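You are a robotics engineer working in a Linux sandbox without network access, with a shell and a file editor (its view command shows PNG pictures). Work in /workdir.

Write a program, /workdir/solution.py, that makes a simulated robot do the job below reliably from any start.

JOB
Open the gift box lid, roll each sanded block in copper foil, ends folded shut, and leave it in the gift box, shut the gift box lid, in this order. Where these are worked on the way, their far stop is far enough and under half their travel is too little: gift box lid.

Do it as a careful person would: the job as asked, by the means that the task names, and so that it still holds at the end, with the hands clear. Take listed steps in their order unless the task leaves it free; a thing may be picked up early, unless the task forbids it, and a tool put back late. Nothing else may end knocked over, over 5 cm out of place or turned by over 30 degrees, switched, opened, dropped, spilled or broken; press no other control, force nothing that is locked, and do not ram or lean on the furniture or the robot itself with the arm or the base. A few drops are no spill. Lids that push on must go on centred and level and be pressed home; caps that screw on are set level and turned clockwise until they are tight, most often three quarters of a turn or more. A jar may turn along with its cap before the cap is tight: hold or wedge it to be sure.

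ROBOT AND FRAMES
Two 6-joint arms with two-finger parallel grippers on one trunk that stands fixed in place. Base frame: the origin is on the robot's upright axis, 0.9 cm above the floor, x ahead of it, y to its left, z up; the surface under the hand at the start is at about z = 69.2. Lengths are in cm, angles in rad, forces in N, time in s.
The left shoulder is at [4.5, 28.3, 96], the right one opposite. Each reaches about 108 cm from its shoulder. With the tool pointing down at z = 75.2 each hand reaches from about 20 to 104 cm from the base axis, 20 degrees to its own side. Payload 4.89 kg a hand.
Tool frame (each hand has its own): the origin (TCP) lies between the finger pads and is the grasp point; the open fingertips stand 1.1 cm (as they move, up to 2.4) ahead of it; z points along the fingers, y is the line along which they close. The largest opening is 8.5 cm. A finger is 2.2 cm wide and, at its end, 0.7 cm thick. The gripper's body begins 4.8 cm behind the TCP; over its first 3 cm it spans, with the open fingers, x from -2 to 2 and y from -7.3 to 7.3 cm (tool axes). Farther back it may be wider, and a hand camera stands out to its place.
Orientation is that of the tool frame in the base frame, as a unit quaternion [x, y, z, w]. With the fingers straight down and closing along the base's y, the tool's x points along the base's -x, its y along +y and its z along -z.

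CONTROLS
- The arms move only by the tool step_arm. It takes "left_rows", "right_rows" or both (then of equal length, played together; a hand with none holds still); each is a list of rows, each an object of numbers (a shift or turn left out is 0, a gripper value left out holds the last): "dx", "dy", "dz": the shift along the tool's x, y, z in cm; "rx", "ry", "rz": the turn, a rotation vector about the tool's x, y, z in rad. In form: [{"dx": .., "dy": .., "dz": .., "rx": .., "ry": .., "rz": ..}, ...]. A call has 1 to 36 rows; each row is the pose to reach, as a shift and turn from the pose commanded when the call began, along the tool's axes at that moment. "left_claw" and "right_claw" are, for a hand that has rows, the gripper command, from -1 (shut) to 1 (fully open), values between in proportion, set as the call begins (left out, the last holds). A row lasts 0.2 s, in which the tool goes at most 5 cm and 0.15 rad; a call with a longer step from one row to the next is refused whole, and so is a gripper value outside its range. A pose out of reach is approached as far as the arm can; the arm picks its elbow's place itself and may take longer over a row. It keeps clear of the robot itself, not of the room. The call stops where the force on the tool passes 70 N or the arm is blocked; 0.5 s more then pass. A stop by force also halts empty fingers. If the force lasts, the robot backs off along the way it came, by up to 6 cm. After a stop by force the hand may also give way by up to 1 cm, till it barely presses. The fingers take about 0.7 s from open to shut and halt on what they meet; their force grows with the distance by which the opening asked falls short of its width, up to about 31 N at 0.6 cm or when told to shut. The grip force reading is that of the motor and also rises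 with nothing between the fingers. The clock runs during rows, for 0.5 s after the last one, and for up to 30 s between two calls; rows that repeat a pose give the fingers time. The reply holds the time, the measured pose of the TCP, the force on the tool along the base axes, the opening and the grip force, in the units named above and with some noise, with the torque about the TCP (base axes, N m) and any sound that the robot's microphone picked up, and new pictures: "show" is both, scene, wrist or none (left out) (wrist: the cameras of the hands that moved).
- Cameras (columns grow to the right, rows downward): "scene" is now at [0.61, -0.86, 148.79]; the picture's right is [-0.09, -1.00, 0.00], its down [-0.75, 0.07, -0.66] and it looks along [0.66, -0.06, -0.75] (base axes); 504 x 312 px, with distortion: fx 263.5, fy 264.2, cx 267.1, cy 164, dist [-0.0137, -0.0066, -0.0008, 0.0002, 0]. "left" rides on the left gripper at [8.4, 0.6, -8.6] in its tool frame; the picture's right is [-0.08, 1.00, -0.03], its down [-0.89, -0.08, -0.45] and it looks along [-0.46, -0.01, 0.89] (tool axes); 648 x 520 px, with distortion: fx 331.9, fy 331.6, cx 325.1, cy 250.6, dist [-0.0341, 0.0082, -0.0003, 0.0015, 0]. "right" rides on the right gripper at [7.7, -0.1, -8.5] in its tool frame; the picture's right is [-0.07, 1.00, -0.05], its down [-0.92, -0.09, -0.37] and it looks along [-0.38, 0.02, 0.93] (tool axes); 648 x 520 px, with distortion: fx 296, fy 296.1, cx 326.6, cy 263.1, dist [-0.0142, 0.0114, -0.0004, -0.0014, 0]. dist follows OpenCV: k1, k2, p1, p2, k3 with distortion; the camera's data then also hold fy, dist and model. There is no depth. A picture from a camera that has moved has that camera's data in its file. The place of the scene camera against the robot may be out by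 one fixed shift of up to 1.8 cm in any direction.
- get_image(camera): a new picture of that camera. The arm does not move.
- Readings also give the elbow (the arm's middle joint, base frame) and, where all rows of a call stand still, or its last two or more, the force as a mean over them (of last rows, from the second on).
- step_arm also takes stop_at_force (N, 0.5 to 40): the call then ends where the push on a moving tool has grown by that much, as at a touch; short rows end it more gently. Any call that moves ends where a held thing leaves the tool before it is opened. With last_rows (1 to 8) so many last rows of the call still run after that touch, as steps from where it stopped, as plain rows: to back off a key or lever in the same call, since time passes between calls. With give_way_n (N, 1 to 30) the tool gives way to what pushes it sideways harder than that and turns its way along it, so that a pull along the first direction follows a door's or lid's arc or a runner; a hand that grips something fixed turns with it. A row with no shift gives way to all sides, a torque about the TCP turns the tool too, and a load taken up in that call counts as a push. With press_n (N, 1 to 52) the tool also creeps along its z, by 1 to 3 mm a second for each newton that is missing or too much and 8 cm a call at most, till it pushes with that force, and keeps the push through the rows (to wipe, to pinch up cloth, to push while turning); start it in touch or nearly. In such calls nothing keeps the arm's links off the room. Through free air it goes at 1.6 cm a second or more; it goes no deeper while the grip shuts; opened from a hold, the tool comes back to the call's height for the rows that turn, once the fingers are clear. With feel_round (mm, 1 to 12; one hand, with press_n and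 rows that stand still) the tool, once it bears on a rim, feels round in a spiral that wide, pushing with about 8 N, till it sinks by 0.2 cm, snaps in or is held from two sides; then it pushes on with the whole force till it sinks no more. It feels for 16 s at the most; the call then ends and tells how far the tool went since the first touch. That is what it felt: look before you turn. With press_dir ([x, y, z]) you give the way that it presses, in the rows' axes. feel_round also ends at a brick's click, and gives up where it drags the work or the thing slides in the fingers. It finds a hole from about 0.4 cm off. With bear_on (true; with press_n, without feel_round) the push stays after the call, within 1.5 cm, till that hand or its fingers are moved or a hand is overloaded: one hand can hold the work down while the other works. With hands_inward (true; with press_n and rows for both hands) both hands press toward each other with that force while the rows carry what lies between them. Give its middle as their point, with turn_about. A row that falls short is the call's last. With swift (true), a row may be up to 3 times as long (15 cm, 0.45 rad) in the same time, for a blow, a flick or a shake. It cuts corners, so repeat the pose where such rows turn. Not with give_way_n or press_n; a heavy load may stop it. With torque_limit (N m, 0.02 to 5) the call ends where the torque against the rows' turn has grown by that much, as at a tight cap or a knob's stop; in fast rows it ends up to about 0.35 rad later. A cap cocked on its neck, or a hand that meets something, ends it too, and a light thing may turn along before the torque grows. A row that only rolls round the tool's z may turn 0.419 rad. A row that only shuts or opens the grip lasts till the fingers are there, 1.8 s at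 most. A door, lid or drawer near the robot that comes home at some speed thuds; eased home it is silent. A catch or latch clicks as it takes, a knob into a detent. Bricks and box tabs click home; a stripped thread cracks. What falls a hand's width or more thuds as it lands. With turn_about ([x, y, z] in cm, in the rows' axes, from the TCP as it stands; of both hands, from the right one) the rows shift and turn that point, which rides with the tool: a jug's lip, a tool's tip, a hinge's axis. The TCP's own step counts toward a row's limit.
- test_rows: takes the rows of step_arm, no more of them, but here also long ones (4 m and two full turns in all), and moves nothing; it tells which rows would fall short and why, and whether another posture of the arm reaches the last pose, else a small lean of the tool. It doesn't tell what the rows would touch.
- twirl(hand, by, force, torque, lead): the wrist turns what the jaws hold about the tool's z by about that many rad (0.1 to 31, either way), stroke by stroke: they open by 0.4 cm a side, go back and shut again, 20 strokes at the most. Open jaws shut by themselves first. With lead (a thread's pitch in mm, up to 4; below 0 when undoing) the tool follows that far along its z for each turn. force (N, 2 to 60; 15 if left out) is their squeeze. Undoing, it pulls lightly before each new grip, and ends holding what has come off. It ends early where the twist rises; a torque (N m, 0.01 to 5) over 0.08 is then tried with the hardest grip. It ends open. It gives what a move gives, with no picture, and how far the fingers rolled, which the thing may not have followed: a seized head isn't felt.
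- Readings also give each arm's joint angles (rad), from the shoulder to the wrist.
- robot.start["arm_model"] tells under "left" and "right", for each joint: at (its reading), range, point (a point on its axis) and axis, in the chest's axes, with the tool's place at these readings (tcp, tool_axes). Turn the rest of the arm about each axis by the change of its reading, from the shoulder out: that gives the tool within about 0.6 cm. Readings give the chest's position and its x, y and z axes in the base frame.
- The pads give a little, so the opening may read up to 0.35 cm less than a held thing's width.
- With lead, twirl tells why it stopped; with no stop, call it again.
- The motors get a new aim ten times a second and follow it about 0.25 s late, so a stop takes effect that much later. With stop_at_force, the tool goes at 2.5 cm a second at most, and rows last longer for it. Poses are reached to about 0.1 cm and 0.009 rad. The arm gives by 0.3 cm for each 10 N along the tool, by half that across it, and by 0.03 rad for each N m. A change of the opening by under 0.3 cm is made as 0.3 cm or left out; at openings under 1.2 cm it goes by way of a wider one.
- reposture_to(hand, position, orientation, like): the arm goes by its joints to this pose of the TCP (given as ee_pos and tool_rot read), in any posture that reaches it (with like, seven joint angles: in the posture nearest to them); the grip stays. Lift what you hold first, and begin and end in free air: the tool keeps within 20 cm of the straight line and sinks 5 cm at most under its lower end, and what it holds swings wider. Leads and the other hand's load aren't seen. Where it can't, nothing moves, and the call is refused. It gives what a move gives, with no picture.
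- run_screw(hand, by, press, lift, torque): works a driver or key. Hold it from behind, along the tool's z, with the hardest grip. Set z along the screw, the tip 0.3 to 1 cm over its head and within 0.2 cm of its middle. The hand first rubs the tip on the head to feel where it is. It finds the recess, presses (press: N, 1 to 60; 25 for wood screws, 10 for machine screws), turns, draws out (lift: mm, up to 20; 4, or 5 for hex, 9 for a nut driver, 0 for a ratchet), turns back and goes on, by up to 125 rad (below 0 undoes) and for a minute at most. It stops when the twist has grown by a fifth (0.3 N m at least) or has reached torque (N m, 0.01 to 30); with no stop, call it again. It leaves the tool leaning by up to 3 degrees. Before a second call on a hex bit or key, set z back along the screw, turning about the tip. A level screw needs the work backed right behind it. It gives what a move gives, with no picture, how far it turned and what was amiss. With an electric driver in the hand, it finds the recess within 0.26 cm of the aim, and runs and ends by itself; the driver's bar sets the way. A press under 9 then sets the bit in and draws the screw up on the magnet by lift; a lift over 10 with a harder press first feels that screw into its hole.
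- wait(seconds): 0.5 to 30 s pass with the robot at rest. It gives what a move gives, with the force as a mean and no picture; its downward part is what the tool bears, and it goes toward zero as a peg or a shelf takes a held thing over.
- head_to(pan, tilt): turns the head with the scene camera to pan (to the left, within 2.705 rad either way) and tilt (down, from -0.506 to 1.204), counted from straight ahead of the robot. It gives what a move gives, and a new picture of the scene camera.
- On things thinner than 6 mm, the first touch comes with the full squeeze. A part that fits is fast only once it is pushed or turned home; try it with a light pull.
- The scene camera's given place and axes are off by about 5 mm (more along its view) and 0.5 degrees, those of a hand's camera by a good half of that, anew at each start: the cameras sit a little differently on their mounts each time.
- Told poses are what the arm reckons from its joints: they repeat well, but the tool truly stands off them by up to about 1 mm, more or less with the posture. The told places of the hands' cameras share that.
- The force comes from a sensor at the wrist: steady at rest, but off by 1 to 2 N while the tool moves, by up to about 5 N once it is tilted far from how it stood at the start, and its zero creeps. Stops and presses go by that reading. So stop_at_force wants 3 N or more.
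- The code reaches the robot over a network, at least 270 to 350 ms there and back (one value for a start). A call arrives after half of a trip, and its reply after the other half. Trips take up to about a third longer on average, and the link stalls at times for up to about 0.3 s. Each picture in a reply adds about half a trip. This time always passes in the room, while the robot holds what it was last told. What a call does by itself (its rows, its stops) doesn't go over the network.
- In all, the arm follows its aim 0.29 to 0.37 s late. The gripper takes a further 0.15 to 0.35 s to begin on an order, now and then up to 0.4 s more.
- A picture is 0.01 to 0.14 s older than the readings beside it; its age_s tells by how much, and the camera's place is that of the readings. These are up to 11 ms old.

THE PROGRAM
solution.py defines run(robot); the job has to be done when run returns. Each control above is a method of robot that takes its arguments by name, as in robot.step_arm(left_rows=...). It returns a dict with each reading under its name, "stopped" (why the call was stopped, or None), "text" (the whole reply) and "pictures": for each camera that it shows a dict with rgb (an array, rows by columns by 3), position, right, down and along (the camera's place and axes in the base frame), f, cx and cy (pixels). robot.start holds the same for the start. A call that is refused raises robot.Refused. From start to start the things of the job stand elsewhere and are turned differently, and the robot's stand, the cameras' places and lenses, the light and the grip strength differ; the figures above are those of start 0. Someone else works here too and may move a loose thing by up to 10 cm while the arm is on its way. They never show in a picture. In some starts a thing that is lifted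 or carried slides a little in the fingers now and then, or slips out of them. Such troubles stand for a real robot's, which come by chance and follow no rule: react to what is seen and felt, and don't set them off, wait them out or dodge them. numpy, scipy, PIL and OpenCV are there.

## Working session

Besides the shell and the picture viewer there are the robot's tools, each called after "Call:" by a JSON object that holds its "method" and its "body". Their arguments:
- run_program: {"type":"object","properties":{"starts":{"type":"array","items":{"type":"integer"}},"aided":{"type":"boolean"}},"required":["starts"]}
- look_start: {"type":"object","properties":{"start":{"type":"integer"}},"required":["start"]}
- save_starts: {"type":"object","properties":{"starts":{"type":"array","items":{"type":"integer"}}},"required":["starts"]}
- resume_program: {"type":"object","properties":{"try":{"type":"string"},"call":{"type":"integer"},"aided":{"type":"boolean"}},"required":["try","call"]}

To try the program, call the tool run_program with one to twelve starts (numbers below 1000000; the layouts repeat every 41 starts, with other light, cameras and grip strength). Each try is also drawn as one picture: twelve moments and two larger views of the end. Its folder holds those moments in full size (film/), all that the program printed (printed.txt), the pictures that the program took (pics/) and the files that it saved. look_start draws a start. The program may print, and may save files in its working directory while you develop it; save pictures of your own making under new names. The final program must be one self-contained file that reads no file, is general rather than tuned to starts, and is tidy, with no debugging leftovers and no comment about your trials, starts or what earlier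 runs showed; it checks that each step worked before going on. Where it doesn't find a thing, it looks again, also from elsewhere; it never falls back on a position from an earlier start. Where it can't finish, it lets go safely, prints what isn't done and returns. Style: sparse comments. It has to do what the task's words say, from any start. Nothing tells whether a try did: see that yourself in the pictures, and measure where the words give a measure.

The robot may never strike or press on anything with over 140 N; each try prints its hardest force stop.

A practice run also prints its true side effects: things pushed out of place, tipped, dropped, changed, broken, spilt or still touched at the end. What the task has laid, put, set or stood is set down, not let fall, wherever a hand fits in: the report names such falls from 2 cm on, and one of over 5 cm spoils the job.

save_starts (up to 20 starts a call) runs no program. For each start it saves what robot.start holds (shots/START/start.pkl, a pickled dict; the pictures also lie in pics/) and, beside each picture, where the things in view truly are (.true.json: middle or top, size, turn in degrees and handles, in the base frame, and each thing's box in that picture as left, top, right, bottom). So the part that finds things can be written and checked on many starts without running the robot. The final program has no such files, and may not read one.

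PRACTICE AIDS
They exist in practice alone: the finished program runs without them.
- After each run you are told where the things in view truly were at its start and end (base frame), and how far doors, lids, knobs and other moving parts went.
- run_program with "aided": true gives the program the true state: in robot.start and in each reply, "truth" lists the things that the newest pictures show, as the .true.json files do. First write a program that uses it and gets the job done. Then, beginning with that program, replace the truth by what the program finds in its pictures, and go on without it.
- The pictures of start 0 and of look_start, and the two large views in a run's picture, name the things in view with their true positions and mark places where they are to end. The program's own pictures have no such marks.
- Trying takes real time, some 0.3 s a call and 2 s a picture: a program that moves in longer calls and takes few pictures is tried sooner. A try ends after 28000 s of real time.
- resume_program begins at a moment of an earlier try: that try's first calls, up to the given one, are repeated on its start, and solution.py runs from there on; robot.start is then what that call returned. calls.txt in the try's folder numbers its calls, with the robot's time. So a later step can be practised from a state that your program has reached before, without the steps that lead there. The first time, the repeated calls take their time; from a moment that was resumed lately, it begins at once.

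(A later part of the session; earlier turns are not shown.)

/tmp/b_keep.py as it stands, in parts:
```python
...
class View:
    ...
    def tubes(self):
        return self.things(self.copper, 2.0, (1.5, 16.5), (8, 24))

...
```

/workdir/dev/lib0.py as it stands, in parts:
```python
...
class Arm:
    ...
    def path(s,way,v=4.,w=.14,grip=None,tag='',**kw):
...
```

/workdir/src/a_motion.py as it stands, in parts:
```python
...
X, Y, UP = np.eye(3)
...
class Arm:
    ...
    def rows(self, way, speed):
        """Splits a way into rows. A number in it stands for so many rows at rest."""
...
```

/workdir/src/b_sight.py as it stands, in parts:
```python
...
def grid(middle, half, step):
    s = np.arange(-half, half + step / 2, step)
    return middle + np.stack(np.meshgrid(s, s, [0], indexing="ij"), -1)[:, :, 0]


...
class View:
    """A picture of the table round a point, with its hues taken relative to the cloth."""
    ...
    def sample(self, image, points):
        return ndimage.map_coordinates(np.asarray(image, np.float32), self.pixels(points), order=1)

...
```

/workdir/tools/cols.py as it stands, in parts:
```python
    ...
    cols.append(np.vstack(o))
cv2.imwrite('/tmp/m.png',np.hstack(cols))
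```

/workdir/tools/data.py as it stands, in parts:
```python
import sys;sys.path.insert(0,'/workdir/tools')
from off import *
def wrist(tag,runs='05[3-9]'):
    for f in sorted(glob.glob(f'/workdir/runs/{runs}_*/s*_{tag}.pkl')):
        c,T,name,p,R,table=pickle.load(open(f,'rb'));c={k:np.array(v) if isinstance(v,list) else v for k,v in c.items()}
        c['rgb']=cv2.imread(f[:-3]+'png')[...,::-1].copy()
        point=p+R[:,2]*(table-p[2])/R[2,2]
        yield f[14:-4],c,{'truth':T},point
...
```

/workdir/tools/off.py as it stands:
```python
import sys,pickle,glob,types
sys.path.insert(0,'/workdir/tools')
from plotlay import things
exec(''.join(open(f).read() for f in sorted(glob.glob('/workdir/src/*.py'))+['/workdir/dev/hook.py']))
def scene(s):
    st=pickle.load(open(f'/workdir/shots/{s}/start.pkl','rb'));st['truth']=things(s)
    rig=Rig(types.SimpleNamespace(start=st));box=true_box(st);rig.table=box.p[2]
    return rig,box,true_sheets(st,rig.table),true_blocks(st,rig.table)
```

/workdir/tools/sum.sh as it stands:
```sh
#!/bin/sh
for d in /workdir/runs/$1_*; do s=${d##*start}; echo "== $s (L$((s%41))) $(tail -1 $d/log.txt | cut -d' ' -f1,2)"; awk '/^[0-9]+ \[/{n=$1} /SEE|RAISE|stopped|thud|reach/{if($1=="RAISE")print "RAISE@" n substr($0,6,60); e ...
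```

Call:
{"method": "run_program", "body": {"starts": [1025,1054,1031,1060,1036,1042,1033,1063,16,1038,1049,15], "aided": true}}

```text
start 1025: the program ran to its end; ended at 720 s after 259 calls; force stops 1, the hardest at 70 N; side effects: none; picture: runs/058_start1025/film.png
truly, at the start (base frame, cm): gift box lid middle [76.0, 5.0, 74.6], turned to -0.0 degrees (shut 0.0, open 175.0); gift box top [76.0, 5.0, 69.5], turned -114.0 degrees; copper foil sheet middle [56.7, 9.3, 69.3], its own corners [[49.5, 19.8, 69.5], [47.0, 1.0, 69.5], [63.8, -1.3, 69.5], [66.4, 17.5, 69.5]], 100% lying open; copper foil sheet middle [53.7, -13.5, 69.3], its own corners [[46.6, -3.0, 69.5], [44.0, -21.8, 69.5], [60.8, -24.1, 69.5], [63.4, -5.3, 69.5]], 100% lying open; sanded block middle [73.4, 21.9, 70.2], turned -164.0 degrees; sanded block middle [78.4, -16.5, 70.2], turned -68.0 degrees
truly, at the end (base frame, cm): gift box lid middle [89.8, 2.6, 73.9], turned to 175.0 degrees (shut 0.0, open 175.0); gift box top [76.1, 4.9, 69.5], turned -100.0 degrees; copper foil sheet middle [78.6, 4.6, 71.0], its own corners [[79.7, 8.4, 72.2], [79.0, 0.0, 71.8], [75.1, -0.2, 70.6], [78.8, 10.7, 69.7]], 14% lying open; copper foil sheet middle [56.1, -13.8, 70.6], its own corners [[51.7, -17.6, 71.8], [52.8, -16.3, 73.1], [55.0, -11.8, 73.8], [58.9, -12.9, 73.8]], 13% lying open; sanded block middle [53.0, -9.2, 70.2], turned 78.0 degrees
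truly, parts that move: gift box lid turns from 0 (shut) to 175 (open) degrees: -0 at the start, -0 to 175 on the way, 175 at the end
Stopped: a parcel is not in the box. Not done: wrap the blocks and put them in the box; shut the lid.

start 1054: the program ran to its end; ended at 695 s after 241 calls; force stops 0; side effects: none; picture: runs/058_start1054/film.png
truly, at the start (base frame, cm): gift box lid middle [92.6, -26.0, 76.0], turned to -0.0 degrees (shut 0.0, open 175.0); gift box top [92.7, -26.0, 70.9], turned -36.0 degrees; copper foil sheet middle [68.3, -8.7, 70.6], its own corners [[62.2, 2.5, 70.9], [57.9, -16.0, 70.9], [74.4, -19.8, 70.9], [78.8, -1.3, 70.9]], 100% lying open; copper foil sheet middle [63.1, -31.1, 70.6], its own corners [[57.0, -19.9, 70.9], [52.7, -38.4, 70.9], [69.2, -42.3, 70.9], [73.6, -23.8, 70.9]], 100% lying open; sanded block middle [73.2, 8.9, 71.5], turned 1.0 degrees; sanded block middle [84.6, -46.4, 71.5], turned -51.0 degrees; gift box middle [92.6, -26.1, 72.9], turned -36.0 degrees
truly, at the end (base frame, cm): gift box lid middle [86.7, -19.8, 76.0], turned to -0.0 degrees (shut 0.0, open 175.0); gift box top [86.8, -19.8, 70.9], turned -89.0 degrees; copper foil sheet middle [90.1, -19.9, 72.3], its own corners [[89.9, -26.8, 72.1], [89.4, -13.9, 74.0], [91.1, -13.1, 71.7], [91.9, -27.3, 71.9]], 18% lying open; copper foil sheet middle [84.6, -20.1, 72.2], its own corners [[84.4, -27.2, 73.9], [84.2, -13.3, 73.8], [85.2, -12.5, 71.4], [85.7, -27.4, 71.7]], 17% lying open; sanded block middle [84.2, -19.9, 72.1], turned -89.0 degrees; gift box middle [86.6, -19.8, 72.9], turned -89.0 degrees
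truly, parts that move: gift box lid turns from 0 (shut) to 175 (open) degrees: -0 at the start, -0 to 175 on the way, -0 at the end

start 1031: the program ran to its end; ended at 757 s after 266 calls; force stops 0; side effects: none; picture: runs/058_start1031/film.png
truly, at the start (base frame, cm): gift box lid middle [80.2, -8.7, 76.5], turned to -0.0 degrees (shut 0.0, open 175.0); gift box top [80.2, -8.6, 71.5], turned 36.0 degrees; copper foil sheet middle [69.4, 15.5, 71.2], its own corners [[67.6, 28.1, 71.5], [57.1, 12.3, 71.5], [71.2, 2.9, 71.5], [81.7, 18.7, 71.5]], 100% lying open; copper foil sheet middle [56.7, -3.6, 71.2], its own corners [[54.9, 9.0, 71.5], [44.3, -6.8, 71.5], [58.4, -16.3, 71.5], [69.0, -0.5, 71.5]], 100% lying open; sanded block middle [92.4, 20.4, 72.0], turned 143.0 degrees; sanded block middle [56.0, -23.5, 72.0], turned 174.0 degrees
truly, at the end (base frame, cm): gift box lid middle [82.2, -10.6, 76.5], turned to -0.0 degrees (shut 0.0, open 175.0); gift box top [82.3, -10.6, 71.5], turned -90.0 degrees; copper foil sheet middle [79.9, -10.8, 72.7], its own corners [[80.6, -17.3, 72.8], [79.8, -4.2, 74.5], [80.4, -2.6, 72.2], [81.1, -17.6, 72.3]], 16% lying open; copper foil sheet middle [85.6, -10.9, 72.8], its own corners [[85.1, -18.2, 72.4], [84.8, -4.5, 73.8], [87.1, -4.0, 73.6], [86.6, -18.1, 71.9]], 17% lying open; sanded block middle [79.6, -10.6, 72.6], turned -90.0 degrees; gift box middle [82.1, -10.6, 73.5], turned -90.0 degrees
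truly, parts that move: gift box lid turns from 0 (shut) to 175 (open) degrees: -0 at the start, -0 to 175 on the way, -0 at the end

start 1060: the program ran to its end; ended at 700 s after 250 calls; force stops 1, the hardest at 70 N; side effects: none; picture: runs/058_start1060/film.png
truly, at the start (base frame, cm): gift box lid middle [53.6, 4.3, 76.0], turned to -0.0 degrees (shut 0.0, open 175.0); gift box top [53.7, 4.3, 71.0], turned -93.0 degrees; copper foil sheet middle [32.6, 14.2, 70.7], its own corners [[22.7, 22.3, 71.0], [25.8, 3.5, 71.0], [42.5, 6.2, 71.0], [39.5, 25.0, 71.0]], 100% lying open; copper foil sheet middle [36.3, -8.5, 70.7], its own corners [[26.4, -0.4, 71.0], [29.5, -19.2, 71.0], [46.2, -16.5, 71.0], [43.2, 2.3, 71.0]], 100% lying open; sanded block middle [47.2, 30.2, 71.5], turned -40.0 degrees; sanded block middle [49.5, -18.4, 71.5], turned 12.0 degrees; gift box middle [53.5, 4.3, 73.0], turned -93.0 degrees
truly, at the end (base frame, cm): gift box lid middle [73.7, 4.2, 76.0], turned to -0.0 degrees (shut 0.0, open 175.0); gift box top [73.8, 4.2, 71.0], turned -92.0 degrees; copper foil sheet middle [70.6, 5.7, 72.3], its own corners [[70.2, 11.3, 71.7], [69.6, -1.9, 71.5], [70.1, -3.3, 71.2], [68.9, 11.8, 71.6]], 16% lying open; copper foil sheet middle [77.1, 4.0, 72.3], its own corners [[76.5, -2.4, 72.5], [76.6, 9.8, 73.5], [77.9, 11.4, 71.3], [79.5, -3.3, 71.2]], 16% lying open; sanded block middle [71.0, 3.0, 72.3], turned -93.0 degrees; gift box middle [73.6, 4.2, 73.0], turned -92.0 degrees
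truly, parts that move: gift box lid turns from 0 (shut) to 175 (open) degrees: -0 at the start, -0 to 175 on the way, -0 at the end

start 1036: the program ran to its end; ended at 755 s after 275 calls; force stops 0; side effects: none; picture: runs/058_start1036/film.png
truly, at the start (base frame, cm): gift box lid middle [79.8, 18.4, 75.2], turned to -0.0 degrees (shut 0.0, open 175.0); gift box top [79.7, 18.3, 70.2], turned 144.0 degrees; copper foil sheet middle [56.4, -3.1, 69.9], its own corners [[43.8, -4.5, 70.2], [59.2, -15.6, 70.2], [69.1, -1.8, 70.2], [53.7, 9.3, 70.2]], 100% lying open; copper foil sheet middle [75.1, -16.5, 69.9], its own corners [[62.5, -17.9, 70.2], [77.9, -29.0, 70.2], [87.8, -15.2, 70.2], [72.4, -4.1, 70.2]], 100% lying open; sanded block middle [48.7, 15.9, 70.8], turned 68.0 degrees; sanded block middle [99.6, -5.1, 70.8], turned -28.0 degrees; gift box middle [79.9, 18.5, 72.2], turned 144.0 degrees
truly, at the end (base frame, cm): gift box lid middle [93.7, 18.1, 74.5], turned to 175.0 degrees (shut 0.0, open 175.0); gift box top [79.7, 18.2, 70.2], turned -90.0 degrees; copper foil sheet middle [82.3, 18.0, 71.6], its own corners [[82.4, 24.0, 73.9], [82.1, 11.6, 72.5], [80.9, 10.5, 71.0], [82.0, 24.1, 71.0]], 15% lying open; copper foil sheet middle [60.5, -14.0, 71.0], its own corners [[59.0, -6.8, 72.0], [61.5, -20.0, 72.3], [60.5, -20.3, 70.3], [57.5, -6.6, 70.3]], 15% lying open; sanded block middle [60.8, -13.8, 71.0], turned -74.0 degrees; gift box middle [79.5, 18.2, 72.2], turned -90.0 degrees
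truly, parts that move: gift box lid turns from 0 (shut) to 175 (open) degrees: -0 at the start, -0 to 175 on the way, 175 at the end
Stopped: an end of the foil stays open. Not done: wrap the blocks and put them in the box; shut the lid.

start 1042: the program ran to its end; ended at 711 s after 256 calls; force stops 0; side effects: none; picture: runs/058_start1042/film.png
truly, at the start (base frame, cm): gift box lid middle [84.2, 4.0, 75.4], turned to -0.0 degrees (shut 0.0, open 175.0); gift box top [84.1, 4.1, 70.3], turned 40.0 degrees; copper foil sheet middle [62.4, 15.0, 70.1], its own corners [[54.9, 25.2, 70.3], [53.0, 6.3, 70.3], [69.9, 4.7, 70.3], [71.7, 23.6, 70.3]], 100% lying open; copper foil sheet middle [60.2, -7.9, 70.1], its own corners [[52.7, 2.3, 70.3], [50.9, -16.6, 70.3], [67.8, -18.2, 70.3], [69.6, 0.7, 70.3]], 100% lying open; sanded block middle [80.1, 32.6, 71.0], turned 141.0 degrees; sanded block middle [76.5, -12.0, 71.0], turned 161.0 degrees
truly, at the end (base frame, cm): gift box lid middle [84.3, 4.0, 75.4], turned to -0.0 degrees (shut 0.0, open 175.0); gift box top [84.4, 4.0, 70.3], turned -93.0 degrees; copper foil sheet middle [86.7, 4.1, 71.7], its own corners [[87.6, 10.0, 72.5], [86.6, -1.9, 72.7], [84.9, -3.5, 70.5], [84.9, 11.7, 70.6]], 16% lying open; copper foil sheet middle [81.3, 4.2, 71.7], its own corners [[81.8, 10.3, 73.4], [81.0, -2.0, 72.5], [78.9, -2.6, 71.4], [81.3, 10.4, 71.2]], 15% lying open; gift box middle [84.2, 4.0, 72.4], turned -93.0 degrees
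truly, parts that move: gift box lid turns from 0 (shut) to 175 (open) degrees: -0 at the start, -0 to 175 on the way, -0 at the end

start 1033: the program ran to its end; ended at 855 s after 325 calls; force stops 1, the hardest at 70 N; side effects: none; picture: runs/058_start1033/film.png
truly, at the start (base frame, cm): gift box lid middle [82.4, 12.2, 75.7], turned to -0.0 degrees (shut 0.0, open 175.0); gift box top [82.3, 12.2, 70.6], turned 123.0 degrees; copper foil sheet middle [54.7, 21.9, 70.4], its own corners [[45.8, 30.9, 70.6], [46.7, 12.0, 70.6], [63.7, 12.8, 70.6], [62.8, 31.7, 70.6]], 100% lying open; copper foil sheet middle [55.9, -1.1, 70.4], its own corners [[47.0, 8.0, 70.6], [47.9, -11.0, 70.6], [64.8, -10.2, 70.6], [63.9, 8.8, 70.6]], 100% lying open; sanded block middle [70.7, 32.0, 71.2], turned 98.0 degrees; sanded block middle [81.5, -13.3, 71.2], turned 70.0 degrees; gift box middle [82.5, 12.3, 72.7], turned 123.0 degrees
truly, at the end (base frame, cm): gift box lid middle [95.6, 12.2, 74.9], turned to 175.0 degrees (shut 0.0, open 175.0); gift box top [81.6, 12.2, 70.6], turned -90.0 degrees; copper foil sheet middle [52.7, 15.3, 72.0], its own corners [[53.6, 18.1, 70.8], [50.6, 13.6, 72.2], [53.3, 5.5, 72.2], [52.4, 18.1, 74.7]], 14% lying open; copper foil sheet middle [78.9, 12.4, 72.0], its own corners [[79.7, 18.5, 73.5], [79.1, 6.7, 73.4], [77.2, 5.3, 71.1], [77.4, 18.8, 72.4]], 14% lying open; sanded block middle [52.7, 12.0, 71.5], turned 98.0 degrees; gift box middle [81.4, 12.2, 72.7], turned -90.0 degrees
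truly, parts that move: gift box lid turns from 0 (shut) to 175 (open) degrees: -0 at the start, -0 to 175 on the way, 175 at the end
Stopped: a parcel is not in the box. Not done: wrap the blocks and put them in the box; shut the lid.

start 1063: the program ran to its end; ended at 760 s after 272 calls; force stops 0; side effects: none; picture: runs/058_start1063/film.png
truly, at the start (base frame, cm): gift box lid middle [87.9, -1.5, 75.0], turned to -0.0 degrees (shut 0.0, open 175.0); gift box top [87.8, -1.5, 69.9], turned 104.0 degrees; copper foil sheet middle [64.7, 6.7, 69.7], its own corners [[56.4, 16.3, 69.9], [56.2, -2.7, 69.9], [73.1, -2.9, 69.9], [73.3, 16.1, 69.9]], 100% lying open; copper foil sheet middle [64.5, -16.3, 69.7], its own corners [[56.2, -6.7, 69.9], [55.9, -25.7, 69.9], [72.9, -25.9, 69.9], [73.1, -6.9, 69.9]], 100% lying open; sanded block middle [59.8, 22.3, 70.4], turned 36.0 degrees; sanded block middle [82.8, -18.6, 70.4], turned 12.0 degrees
truly, at the end (base frame, cm): gift box lid middle [88.2, -2.2, 75.0], turned to -0.0 degrees (shut 0.0, open 175.0); gift box top [88.3, -2.2, 69.9], turned -91.0 degrees; copper foil sheet middle [91.7, -2.3, 71.3], its own corners [[91.8, -9.1, 71.1], [92.7, 4.6, 72.0], [93.0, 5.8, 70.3], [92.9, -9.8, 70.5]], 16% lying open; copper foil sheet middle [85.2, -2.1, 71.1], its own corners [[84.9, 5.5, 72.6], [85.7, -7.9, 72.5], [83.4, -8.4, 70.0], [83.8, 5.4, 70.0]], 16% lying open; sanded block middle [91.2, -2.2, 71.0], turned -91.0 degrees; sanded block middle [85.6, -1.9, 71.0], turned 90.0 degrees; gift box middle [88.1, -2.2, 71.9], turned -91.0 degrees
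truly, parts that move: gift box lid turns from 0 (shut) to 175 (open) degrees: -0 at the start, -0 to 175 on the way, -0 at the end

start 16: the program ran to its end; ended at 724 s after 269 calls; force stops 0; side effects: none; picture: runs/058_start16/film.png
truly, at the start (base frame, cm): gift box lid middle [61.3, 4.0, 75.7], turned to -0.0 degrees (shut 0.0, open 175.0); gift box top [61.4, 4.0, 70.6], turned -123.0 degrees; copper foil sheet middle [34.8, 13.2, 70.3], its own corners [[25.3, 21.6, 70.6], [27.5, 2.7, 70.6], [44.3, 4.7, 70.6], [42.1, 23.6, 70.6]], 100% lying open; copper foil sheet middle [37.5, -9.7, 70.3], its own corners [[28.0, -1.2, 70.6], [30.2, -20.1, 70.6], [47.0, -18.2, 70.6], [44.8, 0.7, 70.6]], 100% lying open; sanded block middle [48.7, 21.9, 71.1], turned 65.0 degrees; sanded block middle [56.8, -16.9, 71.1], turned -105.0 degrees; gift box middle [61.2, 4.1, 72.6], turned -123.0 degrees
truly, at the end (base frame, cm): gift box lid middle [71.1, 1.9, 75.7], turned to -0.0 degrees (shut 0.0, open 175.0); gift box top [71.2, 1.9, 70.6], turned -100.0 degrees; copper foil sheet middle [68.2, 2.8, 71.8], its own corners [[69.0, 7.2, 70.7], [67.0, -4.0, 70.9], [65.1, -4.0, 71.7], [68.3, 8.7, 71.2]], 17% lying open; copper foil sheet middle [74.0, 2.5, 71.9], its own corners [[75.3, -2.6, 73.0], [74.2, 6.9, 71.5], [74.3, 3.6, 70.7], [73.9, -4.3, 71.4]], 14% lying open; sanded block middle [68.3, 1.9, 71.7], turned 80.0 degrees; sanded block middle [73.9, 0.3, 72.0], turned -98.0 degrees; gift box middle [71.0, 2.0, 72.6], turned -100.0 degrees
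truly, parts that move: gift box lid turns from 0 (shut) to 175 (open) degrees: -0 at the start, -0 to 175 on the way, -0 at the end

start 1038: the program ran to its end; ended at 757 s after 267 calls; force stops 0; side effects: none; picture: runs/058_start1038/film.png
truly, at the start (base frame, cm): gift box lid middle [83.9, -10.3, 76.1], turned to -0.0 degrees (shut 0.0, open 175.0); gift box top [83.9, -10.4, 71.0], turned 146.0 degrees; copper foil sheet middle [74.7, 14.0, 70.7], its own corners [[73.1, 26.6, 71.0], [62.3, 11.1, 71.0], [76.2, 1.4, 71.0], [87.1, 17.0, 71.0]], 100% lying open; copper foil sheet middle [61.6, -4.9, 70.7], its own corners [[60.1, 7.7, 71.0], [49.2, -7.8, 71.0], [63.1, -17.5, 71.0], [74.0, -2.0, 71.0]], 100% lying open; sanded block middle [85.4, 22.8, 71.6], turned -34.0 degrees; sanded block middle [75.1, -28.2, 71.6], turned -170.0 degrees
truly, at the end (base frame, cm): gift box lid middle [85.9, -12.2, 76.1], turned to -0.0 degrees (shut 0.0, open 175.0); gift box top [86.0, -12.2, 71.0], turned -88.0 degrees; copper foil sheet middle [83.8, -12.4, 72.6], its own corners [[83.2, -18.1, 72.0], [83.7, -6.1, 72.3], [85.3, -5.0, 71.6], [85.0, -18.3, 74.1]], 16% lying open; copper foil sheet middle [89.2, -12.1, 72.6], its own corners [[89.9, -18.9, 74.5], [88.5, -6.0, 73.4], [90.2, -4.7, 71.8], [92.4, -17.9, 72.3]], 17% lying open; gift box middle [85.8, -12.2, 73.0], turned -88.0 degrees
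truly, parts that move: gift box lid turns from 0 (shut) to 175 (open) degrees: -0 at the start, -0 to 175 on the way, -0 at the end

start 1049: the program ran to its end; ended at 771 s after 276 calls; force stops 0; side effects: none; picture: runs/058_start1049/film.png
truly, at the start (base frame, cm): gift box lid middle [59.9, -1.8, 74.7], turned to -0.0 degrees (shut 0.0, open 175.0); gift box top [60.0, -1.8, 69.6], turned -116.0 degrees; copper foil sheet middle [41.6, 15.4, 69.3], its own corners [[34.8, 26.2, 69.6], [31.7, 7.5, 69.6], [48.4, 4.7, 69.6], [51.6, 23.4, 69.6]], 100% lying open; copper foil sheet middle [37.9, -7.2, 69.3], its own corners [[31.1, 3.5, 69.6], [28.0, -15.2, 69.6], [44.7, -18.0, 69.6], [47.8, 0.7, 69.6]], 100% lying open; sanded block middle [60.7, 23.3, 70.1], turned 102.0 degrees; sanded block middle [57.2, -24.0, 70.1], turned 38.0 degrees; gift box middle [59.8, -1.7, 71.6], turned -116.0 degrees
truly, at the end (base frame, cm): gift box lid middle [72.3, -1.8, 74.7], turned to -0.0 degrees (shut 0.0, open 175.0); gift box top [72.4, -1.8, 69.6], turned -90.0 degrees; copper foil sheet middle [75.0, -1.3, 71.3], its own corners [[75.0, 4.7, 71.3], [75.9, -7.8, 71.8], [76.8, -8.3, 72.8], [73.0, 4.8, 70.9]], 15% lying open; copper foil sheet middle [69.8, -0.9, 71.1], its own corners [[70.7, -6.7, 69.9], [71.4, 4.1, 70.8], [71.4, 4.4, 69.9], [70.5, -9.6, 71.1]], 17% lying open; sanded block middle [69.8, -2.3, 70.9], turned 90.0 degrees; gift box middle [72.2, -1.8, 71.6], turned -90.0 degrees
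truly, parts that move: gift box lid turns from 0 (shut) to 175 (open) degrees: -0 at the start, -0 to 175 on the way, -0 at the end

start 15: the program ran to its end; ended at 313 s after 119 calls; force stops 1, the hardest at 70 N; side effects: roll block on the floor; picture: runs/058_start15/film.png
truly, at the start (base frame, cm): gift box lid middle [75.9, -12.0, 74.6], turned to -0.0 degrees (shut 0.0, open 175.0); gift box top [76.0, -12.0, 69.6], turned -73.0 degrees; copper foil sheet middle [53.0, 7.3, 69.3], its own corners [[45.6, 17.7, 69.6], [43.5, -1.2, 69.6], [60.3, -3.1, 69.6], [62.5, 15.8, 69.6]], 100% lying open; copper foil sheet middle [50.4, -15.5, 69.3], its own corners [[43.1, -5.1, 69.6], [41.0, -24.0, 69.6], [57.8, -25.9, 69.6], [59.9, -7.1, 69.6]], 100% lying open; sanded block middle [77.0, 10.3, 70.1], turned 163.0 degrees; sanded block middle [68.1, -26.6, 70.1], turned 140.0 degrees; gift box middle [75.8, -12.0, 71.6], turned -73.0 degrees
truly, at the end (base frame, cm): gift box lid middle [89.8, -9.7, 73.9], turned to 175.0 degrees (shut 0.0, open 175.0); gift box top [75.9, -9.9, 69.6], turned -89.0 degrees; copper foil sheet middle [54.8, 8.8, 70.6], its own corners [[50.5, 14.6, 73.8], [58.8, 1.8, 71.1], [65.8, 8.4, 70.1], [56.7, 14.6, 73.4]], 53% lying open; copper foil sheet middle [50.4, -15.5, 69.3], its own corners [[43.1, -5.1, 69.6], [41.0, -24.0, 69.6], [57.8, -25.9, 69.6], [59.9, -7.1, 69.6]], 100% lying open; sanded block middle [40.3, 102.0, 0.3], turned 62.0 degrees; sanded block middle [68.1, -26.6, 70.1], turned 140.0 degrees; gift box middle [75.7, -9.9, 71.6], turned -89.0 degrees
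truly, parts that move: gift box lid turns from 0 (shut) to 175 (open) degrees: -0 at the start, -0 to 175 on the way, 175 at the end
Stopped: the block cannot be rolled. Not done: wrap the blocks and put them in the box; shut the lid.
```

```bash
cd /workdir; cp -r src /tmp/src_058; tools/sum.sh 058 | sed 's/ f0.00//g; s/ lid-*0.0//g; s/ lid175.0//g; s/flap 0.0;//g'
```

```text
== 1025 (L0) 259 [720]
box12l off4.6 st0 sc95;box13l st0 sc97;box14l st2 sc110;tube20l off1.4 [3. 19.3] ERR[-0.2 1. 0.5];tube21l [2.9 12.1];box22l st2 sc111;box23l st2 sc113 f0.14;169 [467] smooth_flap stopped in row 6 (right hand): the force on the tool passed its limit at 70 N (the readi;RAISE@169 stopped in row 6 (right hand): the force on the tool passed;RAISE@178 the block is not in the hand;tube29r off4.4 [7.9 12.5] ERR[3.9 -4.2 -2.5];204 [582] shut_end stopped in row 1 (left hand): the held thing left the tool; the commanded pose is now the m;tube30r off2.1 [7.2 12.4] ERR[5.6 -5.1 -2.9];box31l st2 sc108 f0.15;box32l st2 sc115 f0.15;tube33l off2.1 [7.2 12.5] ERR[5.6 -5.1 -2.9];box34l st2 sc113 f0.14;tube35l off3.2 [6.4 10.9] ERR[2.6 -3.9 -5.9];box36l st2 sc114 f0.15;RAISE@257 a thing is not found any more;RAISE@257 a parcel is not in the box;
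== 1031 (L6) 266 [757]
box11r off2.4 st0 sc103;box12r st0 sc104;box13r st2 sc135;tube21r [4.1 18.3];tube22r off0.6 [3.3 14.4] ERR[0.3 -0.7 0.4];box23r st2 sc136;box24r st2 sc136 f0.16;tube32r [3.3 18.6] ERR[0. -0.4 0.1];tube33r off1.0 [2.9 14.1] ERR[-0.2 0.8 0.2];tube34r [2.6 13.9] ERR[0.1 -0.5 0.1];box35r st2 sc135 f0.16;box36r st2 sc137 f0.33;box37r st1 sc90 f0.02 lid2.9;box38r st0 sc101 f0.05;
== 1033 (L8) 325 [855]
box11r off4.2 st0 sc83;box12l st0 sc82;box13r st2 sc107;tube19r [4.1 18.4];tube20r [2.9 12.6];box21r st2 sc106;box22r st2 sc105 f0.20;RAISE@183 the block is not in the hand;RAISE@188 the block is not in the hand;189 [518] withdraw stopped in row 1 (left hand): the force on the tool passed its limit at 70 N (the readings ;RAISE@189 stopped in row 1 (left hand): the force on the tool passed;tube30r off1.2 [4.6 16.2] ERR[0.4 2.5 -0.3];tube31r [4. 15.5] ERR[-0. 1.9 -1.3];tube32r off1.4 [4.7 15.1] ERR[0.5 1.9 -2.2];tube38r off32.4 [2.9 13.1] ERR[32.3 -4.3 -1.4];box39r st2 sc105 f0.20;box40r st2 sc108 f0.18;tube42r off5.7 [2.8 13.1] ERR[26.7 -3.6 -1.3];box43r st2 sc109 f0.19;tube44r [2.9 13.1] ERR[26.8 -3.4 -1.5];box45r st2 sc109 f0.17;tube46r [2.8 13.2] ERR[26.9 -3.4 -1.7];box47r st2 sc110 f0.17;tube48r [2.7 13.1] ERR[26.6 -3.5 -1.6];RAISE@323 a parcel is not in the box;
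== 1036 (L11) 275 [755]
box11l off3.2 st0 sc118;box12l st0 sc119;box13l st2 sc164;99 [274] hand_over stopped in row 1 (left hand): the held thing left the tool; the commanded pose is now the m;tube21r [3.6 18.8] ERR[0.2 -0.3 0.1];tube22r off1.1 [3.5 14.2] ERR[0.1 0.7 1.];tube23r off0.8 [3.2 13.8] ERR[-0.1 -0.8 -0.2];box24l st2 sc165;box25l st2 sc160 f0.16;tube33r [3.9 18.7] ERR[-0. -0.5 -0.1];tube34r off1.0 [3.6 14.9] ERR[0.3 -0.9 0.];tube35r off1.1 [2.7 14.1] ERR[0.1 1. -0.5];tube36r off0.8 [2.6 14.6] ERR[-0.1 -0.6 -0.4];RAISE@273 an end of the foil stays open;
== 1038 (L13) 267 [757]
box11r off2.4 st0 sc123;box12r st0 sc125;box13r st2 sc169;tube21r [3.6 19.2] ERR[0.3 0.2 -0.1];tube22r [3.4 13.2];box23r st2 sc164;box24r st2 sc165 f0.16;tube32l off0.8 [3.7 19.3] ERR[0.2 -0.8 0.];tube33l off1.1 [3.4 14.2] ERR[0.2 -1.1 -0.1];tube34l [3.3 12.7];box35r st2 sc164 f0.16;box36r st2 sc164 f0.33;box37r st1 sc117 f0.04 lid2.9;box38r st0 sc121 f0.06;
== 1042 (L17) 256 [711]
box12l off10.7 st0 sc97;box13l st0 sc95;box14l st2 sc119;tube20l [3.6 18.5];tube21l off0.6 [3.8 14.2] ERR[-0.2 0.6 1.1];box22l st2 sc122;box23l st2 sc120 f0.17;tube29r [3.7 19.];tube30r off0.9 [3.9 14.4] ERR[0.4 -0.7 0.];tube31r [3.7 13.1] ERR[0. 0.1 -1.2];box32l st2 sc122 f0.18;box33l st2 sc125 f0.33;box34l st1 sc75 f0.07 lid2.9;RAISE@250 the lid is not on the box;box35l st0 sc88 f0.10;
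== 1049 (L24) 276 [771]
box11r off1.1 st0 sc93;box12r st0 sc95;box13r st2 sc130;74 [191] slide_sheet stopped in row 4 (left hand): the held thing left the tool; the commanded pose is now the;tube21l [5.9 19.2] ERR[-0.2 -0.5 1.5];tube22l off0.8 [4.8 13.5] ERR[0.6 -0.7 0.9];box23l st2 sc124;box24l st2 sc120 f0.18;tube32r off2.5 [4.6 19.9] ERR[-0.6 1.1 0.4];tube33r off1.0 [4.2 15.] ERR[0.3 -0.9 -0.7];tube34r off1.5 [4.2 14.9] ERR[0.3 1.4 -1.4];tube35r [4.3 12.6] ERR[0.1 0.1 -0.9];box36r st2 sc128 f0.19;box37r st2 sc127 f0.39;box38r st1 sc72 f0.07 lid2.9;box39r st0 sc86 f0.08;
== 1054 (L29) 241 [694]
box11r off2.6 st0 sc108;box12r st0 sc108;box13r st2 sc142;tube19r [3.9 18.7];tube20l off0.8 [3.4 14.5] ERR[0. 0.6 -0.1];box21r st2 sc142;box22r st2 sc142 f0.20;tube30r [3.4 18.8];tube31r [3.5 14.2] ERR[-0.2 0.4 0.1];box32r st2 sc141 f0.20;box33r st2 sc145 f0.39;box34r st1 sc96 f0.09 lid2.9;box35r st0 sc108 f0.11;
== 1060 (L35) 250 [700]
box11r off2.7 st0 sc88;box12r st0 sc94;box13r st2 sc122;tube21r [5. 18.3] ERR[0.2 -0.5 0.5];tube22r off0.6 [3.3 13.7] ERR[-0.2 0.3 0.8];box23r st2 sc123;box24r st2 sc122 f0.16;181 [484] smooth_flap stopped in row 6 (left hand): the force on the tool passed its limit at 70 N (the readin;RAISE@181 stopped in row 6 (left hand): the force on the tool passed;tube32l off1.5 [3.5 19.] ERR[0.1 -3.2 0.7];tube33l [2.9 14.3] ERR[0.1 -1. 0.3];box34l st2 sc128 f0.16;box35l st2 sc129 f0.32;box36l st1 sc75 f0.04 lid2.9;box37l st0 sc83 f0.05;
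== 1063 (L38) 272 [760]
box11r off3.7 st0 sc92;box12r st0 sc87;box13r st2 sc117;sheet16r off1.8;108 [293] hand_over stopped in row 1 (right hand): the held thing left the tool; the commanded pose is now the;tube21r [3.3 19.] ERR[-0.1 0.3 -0.1];tube22r off1.0 [3.3 14.5] ERR[-0.2 0.7 0.4];tube23r off0.7 [3. 13.8] ERR[-0. -0.5 -0.5];box24r st2 sc121;box25r st2 sc105 f0.19;tube31r [3.5 18.8] ERR[0.1 -0.1 0.5];tube32r off0.8 [3.5 13.7] ERR[-0.1 0.5 0.7];box33r st2 sc114 f0.20;box34r st2 sc120 f0.40;box35r off0.6 st1 sc67 f0.08 lid2.9;RAISE@266 the lid is not on the box;box36r st0 sc76 f0.05;
== 15 (L15) 119 [313]
box19r off5.0 st0 sc115;box20r st0 sc102;box21l st2 sc99;101 [255] smooth_flap stopped in row 7 (left hand): the force on the tool passed its limit at 70 N (the readin;RAISE@101 stopped in row 7 (left hand): the force on the tool passed;108 [278] smooth_flap heard: thud stops so far: 1, the hardest at 70 N;RAISE@110 the block is not in the hand;RAISE@115 the block is not in the hand;RAISE@117 the block cannot be rolled;
== 16 (L16) 269 [724]
block14l off1.5;box15l off0.8 st0 sc108;box16l st0 sc102;box17l st2 sc130;tube28r off2.1 [4.3 13.9] ERR[0.5 -1.9 0.];tube29r [4.1 11.9] ERR[0.1 -0.5 -1.8];box30l st2 sc121;box34l st2 sc134 f0.13;180 [463] slide_sheet stopped in row 3 (left hand): the held thing left the tool; the commanded pose is now th;199 [507] smooth_flap stopped in row 3 (left hand): the held thing left the tool; the commanded pose is now th;202 [515] smooth_flap stopped in row 6 (left hand): the held thing left the tool; the commanded pose is now th;tube42l [4. 17.6] ERR[0. 0.6 1.5];tube43l [4.4 14.3] ERR[-0.5 0.7 1.2];box44l st2 sc132 f0.13;box45l st2 sc138 f0.31;box46l st1 sc97 f0.05 lid2.9;box47l st0 sc102 f0.06;
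```

```bash
cd /workdir && cat > tools/tubes.py <<'E'
# tubes.py NNN [tags] : rectified crops, one row per start
import sys;sys.path.insert(0,'/workdir/tools')
from data import *
tags=(sys.argv[2] if len(sys.argv)>2 else 'flap,tube').split(',');rows={}
for tag in tags:
    for f,c,T,pt in wrist(tag,sys.argv[1]):
        v=View(c,pt);G=grid(pt+UP*2,12,.125)[56:137][::-1,::-1]
        im=np.dstack([v.sample(c['rgb'][...,k],G) for k in(2,1,0)]);im=np.ascontiguousarray((255*(im/np.percentile(im,97)).clip(0,1)**.7).astype(np.uint8))
        cv2.putText(im,f[9:].split('_')[0],(2,10),0,.35,(255,0,0));rows.setdefault(f.split('/')[0],[]).append((f,im))
R=[[i for _,i in sorted(r,key=lambda a:a[0])][:10] for _,r in sorted(rows.items())];n=max(map(len,R))
cv2.imwrite('/tmp/m.png',np.vstack([np.hstack(r+[r[0]*0]*(n-len(r))) for r in R]))
E
python3 tools/tubes.py 058; for s in 1025 1060 15 16 1049 1033 1054; do echo == $s; grep -E "smooth_flap| take" runs/058_start$s/log.txt | sed 's/ p\[[^]]*\]//g; s/\[[0-9]*\] //; s/smooth_flap/sf/; s/stopped in row \([0-9]*\).*/STOP\1/' | head -14 | tr '\n' ';' | cut -c1-520; echo; done
```

```text
== 1025
83 take L17 f[-0 -0 0] w7.99;84 take L2 f[0 -0 1] w7.99;85 take L1 f[-12 2 3] w2.56;86 sf L22 f[-1 -0 2] w2.65 R22 f[-2 0 0] w8.48;87 sf R15 f[-2 1 0] w8.48;165 take R13 f[-1 -0 -0] w8.04;166 take R3 f[-0 1 0] w8.04;167 take R1 f[-11 1 3] w2.56;168 sf L18 f[-0 -1 1] w8.53 R18 f[1 -1 -0] w2.67;169 sf L15 f[-0 -0 0] w8.53 stops so far: 1, the hardest at 70 N STOP6;173 take L16 f[-0 0 1] w8.53 R16 f[-1 0 -0] w7.99 stops so far: 1, the hardest at 70 N;174 take R2 f[-1 0 -0] w7.99 stops so far: 1, the hardest at 70 N;17

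== 1060
88 take R17 f[1 0 1] w8.0;89 take R3 f[0 1 1] w8.0;90 take R1 f[-7 -0 3] w2.6;91 sf L22 f[-0 1 -1] w8.48 R22 f[2 -2 -1] w2.76;92 sf L15 f[0 1 -1] w8.48;177 take L13 f[-0 1 1] w8.0;178 take L2 f[-0 -0 0] w8.0;179 take L1 f[-8 -2 2] w2.6;180 sf L18 f[3 1 2] w2.6 R18 f[-3 1 2] w8.52;181 sf R15 f[-2 1 2] w8.52 stops so far: 1, the hardest at 70 N STOP6;185 take L16 f[0 -0 0] w8.04 R16 f[0 0 1] w8.52 stops so far: 1, the hardest at 70 N;186 take L3 f[-0 0 1] w8.04 stops so far: 1, the hardest at 70 N;187 take L1 f[0 0 0

== 15
97 take L13 f[-0 -0 1] w8.03;98 take L2 f[-1 0 1] w8.03;99 take L1 f[-12 2 4] w2.46;100 sf L22 f[1 0 -0] w2.69 R22 f[0 0 -1] w8.46;101 sf R15 f[2 -0 -2] w8.46 stops so far: 1, the hardest at 70 N STOP7;105 take L16 f[-1 0 1] w8.07 R16 f[-1 0 -1] w8.46 stops so far: 1, the hardest at 70 N;106 take L2 f[-0 0 1] w8.07 stops so far: 1, the hardest at 70 N;107 take L1 f[-1 0 1] w2.54 stops so far: 1, the hardest at 70 N;108 sf L22 f[0 -0 -1] w0.16 R22 f[1 -1 -1] w8.46 heard: thud stops so far: 1, the hardest at 70 N;109

== 16
103 take R17 f[1 0 0] w8.04;104 take R2 f[0 0 1] w8.04;105 take R1 f[-6 0 1] w2.79;106 sf L22 f[-2 -2 1] w8.47 R22 f[-2 -0 4] w3.15;107 sf L15 f[-1 -2 -1] w8.47;196 take L13 f[1 0 -1] w8.0;197 take L2 f[-0 -0 0] w8.0;198 take L1 f[-13 -1 -1] w2.49;199 sf L22 f[-8 0 -2] w2.49 R22 f[1 0 1] w8.51 STOP3;200 sf L1 f[-6 -0 -1] w2.49 R1 f[0 0 1] w8.51;201 sf L20 f[-1 1 -2] w2.68 R20 f[2 2 2] w8.51;202 sf R15 f[-1 0 4] w8.61 STOP6;203 sf R1 f[-3 2 4] w8.64;204 sf R9 f[3 2 2] w8.51;

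== 1049
90 take L17 f[-0 -0 0] w8.0;91 take L3 f[-0 0 -0] w8.0;92 take L1 f[-13 2 4] w2.48;93 sf L22 f[-0 -1 -0] w2.48 R22 f[-0 1 1] w8.53;94 sf R15 f[1 0 0] w8.53;179 take R13 f[1 0 0] w8.0;180 take R2 f[1 0 0] w8.0;181 take R1 f[-12 2 3] w2.48;182 sf L18 f[0 -2 -0] w8.53 R18 f[1 -1 -0] w2.67;183 sf L15 f[-0 -2 -1] w8.53;

== 1033
89 take R13 f[0 1 0] w8.0;90 take R3 f[-0 1 0] w8.0;91 take R1 f[0 1 1] w2.55;92 sf L22 f[-1 -0 2] w8.53 R22 f[-0 1 2] w2.55;93 sf L15 f[-0 -0 1] w8.53;178 take L16 f[-0 -0 -0] w8.03 R16 f[0 0 0] w8.53;179 take L3 f[0 -0 -0] w8.03;180 take L1 f[0 0 0] w2.55;181 sf L22 f[0 0 -2] w0.17 R22 f[1 0 -1] w8.53;182 sf R15 f[1 0 -1] w8.53;186 take L15 f[0 -0 -0] w8.0 R15 f[1 0 -0] w6.15;187 take L3 f[0 0 -0] w8.0;188 take L1 f[0 -0 -1] w3.39;192 take L5 f[0 0 -0] w8.0 stops so far: 1, the hardest at 70 N;

== 1054
81 take R13 f[0 1 -1] w8.0;82 take R2 f[0 0 -1] w8.0;83 take R1 f[0 0 -0] w2.79;84 take R7 f[1 1 -1] w2.76;85 sf L18 f[2 3 -1] w8.53 R18 f[0 -1 -1] w2.76;86 sf L15 f[3 2 -1] w8.53;171 take R13 f[-0 -0 -1] w8.03;172 take R3 f[0 0 -0] w8.03;173 take R1 f[1 0 -0] w2.76;174 take R7 f[1 -0 -1] w2.76;175 sf L18 f[2 1 -0] w8.53 R18 f[1 -1 -1] w2.76;176 sf L15 f[3 2 -0] w8.53;
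```

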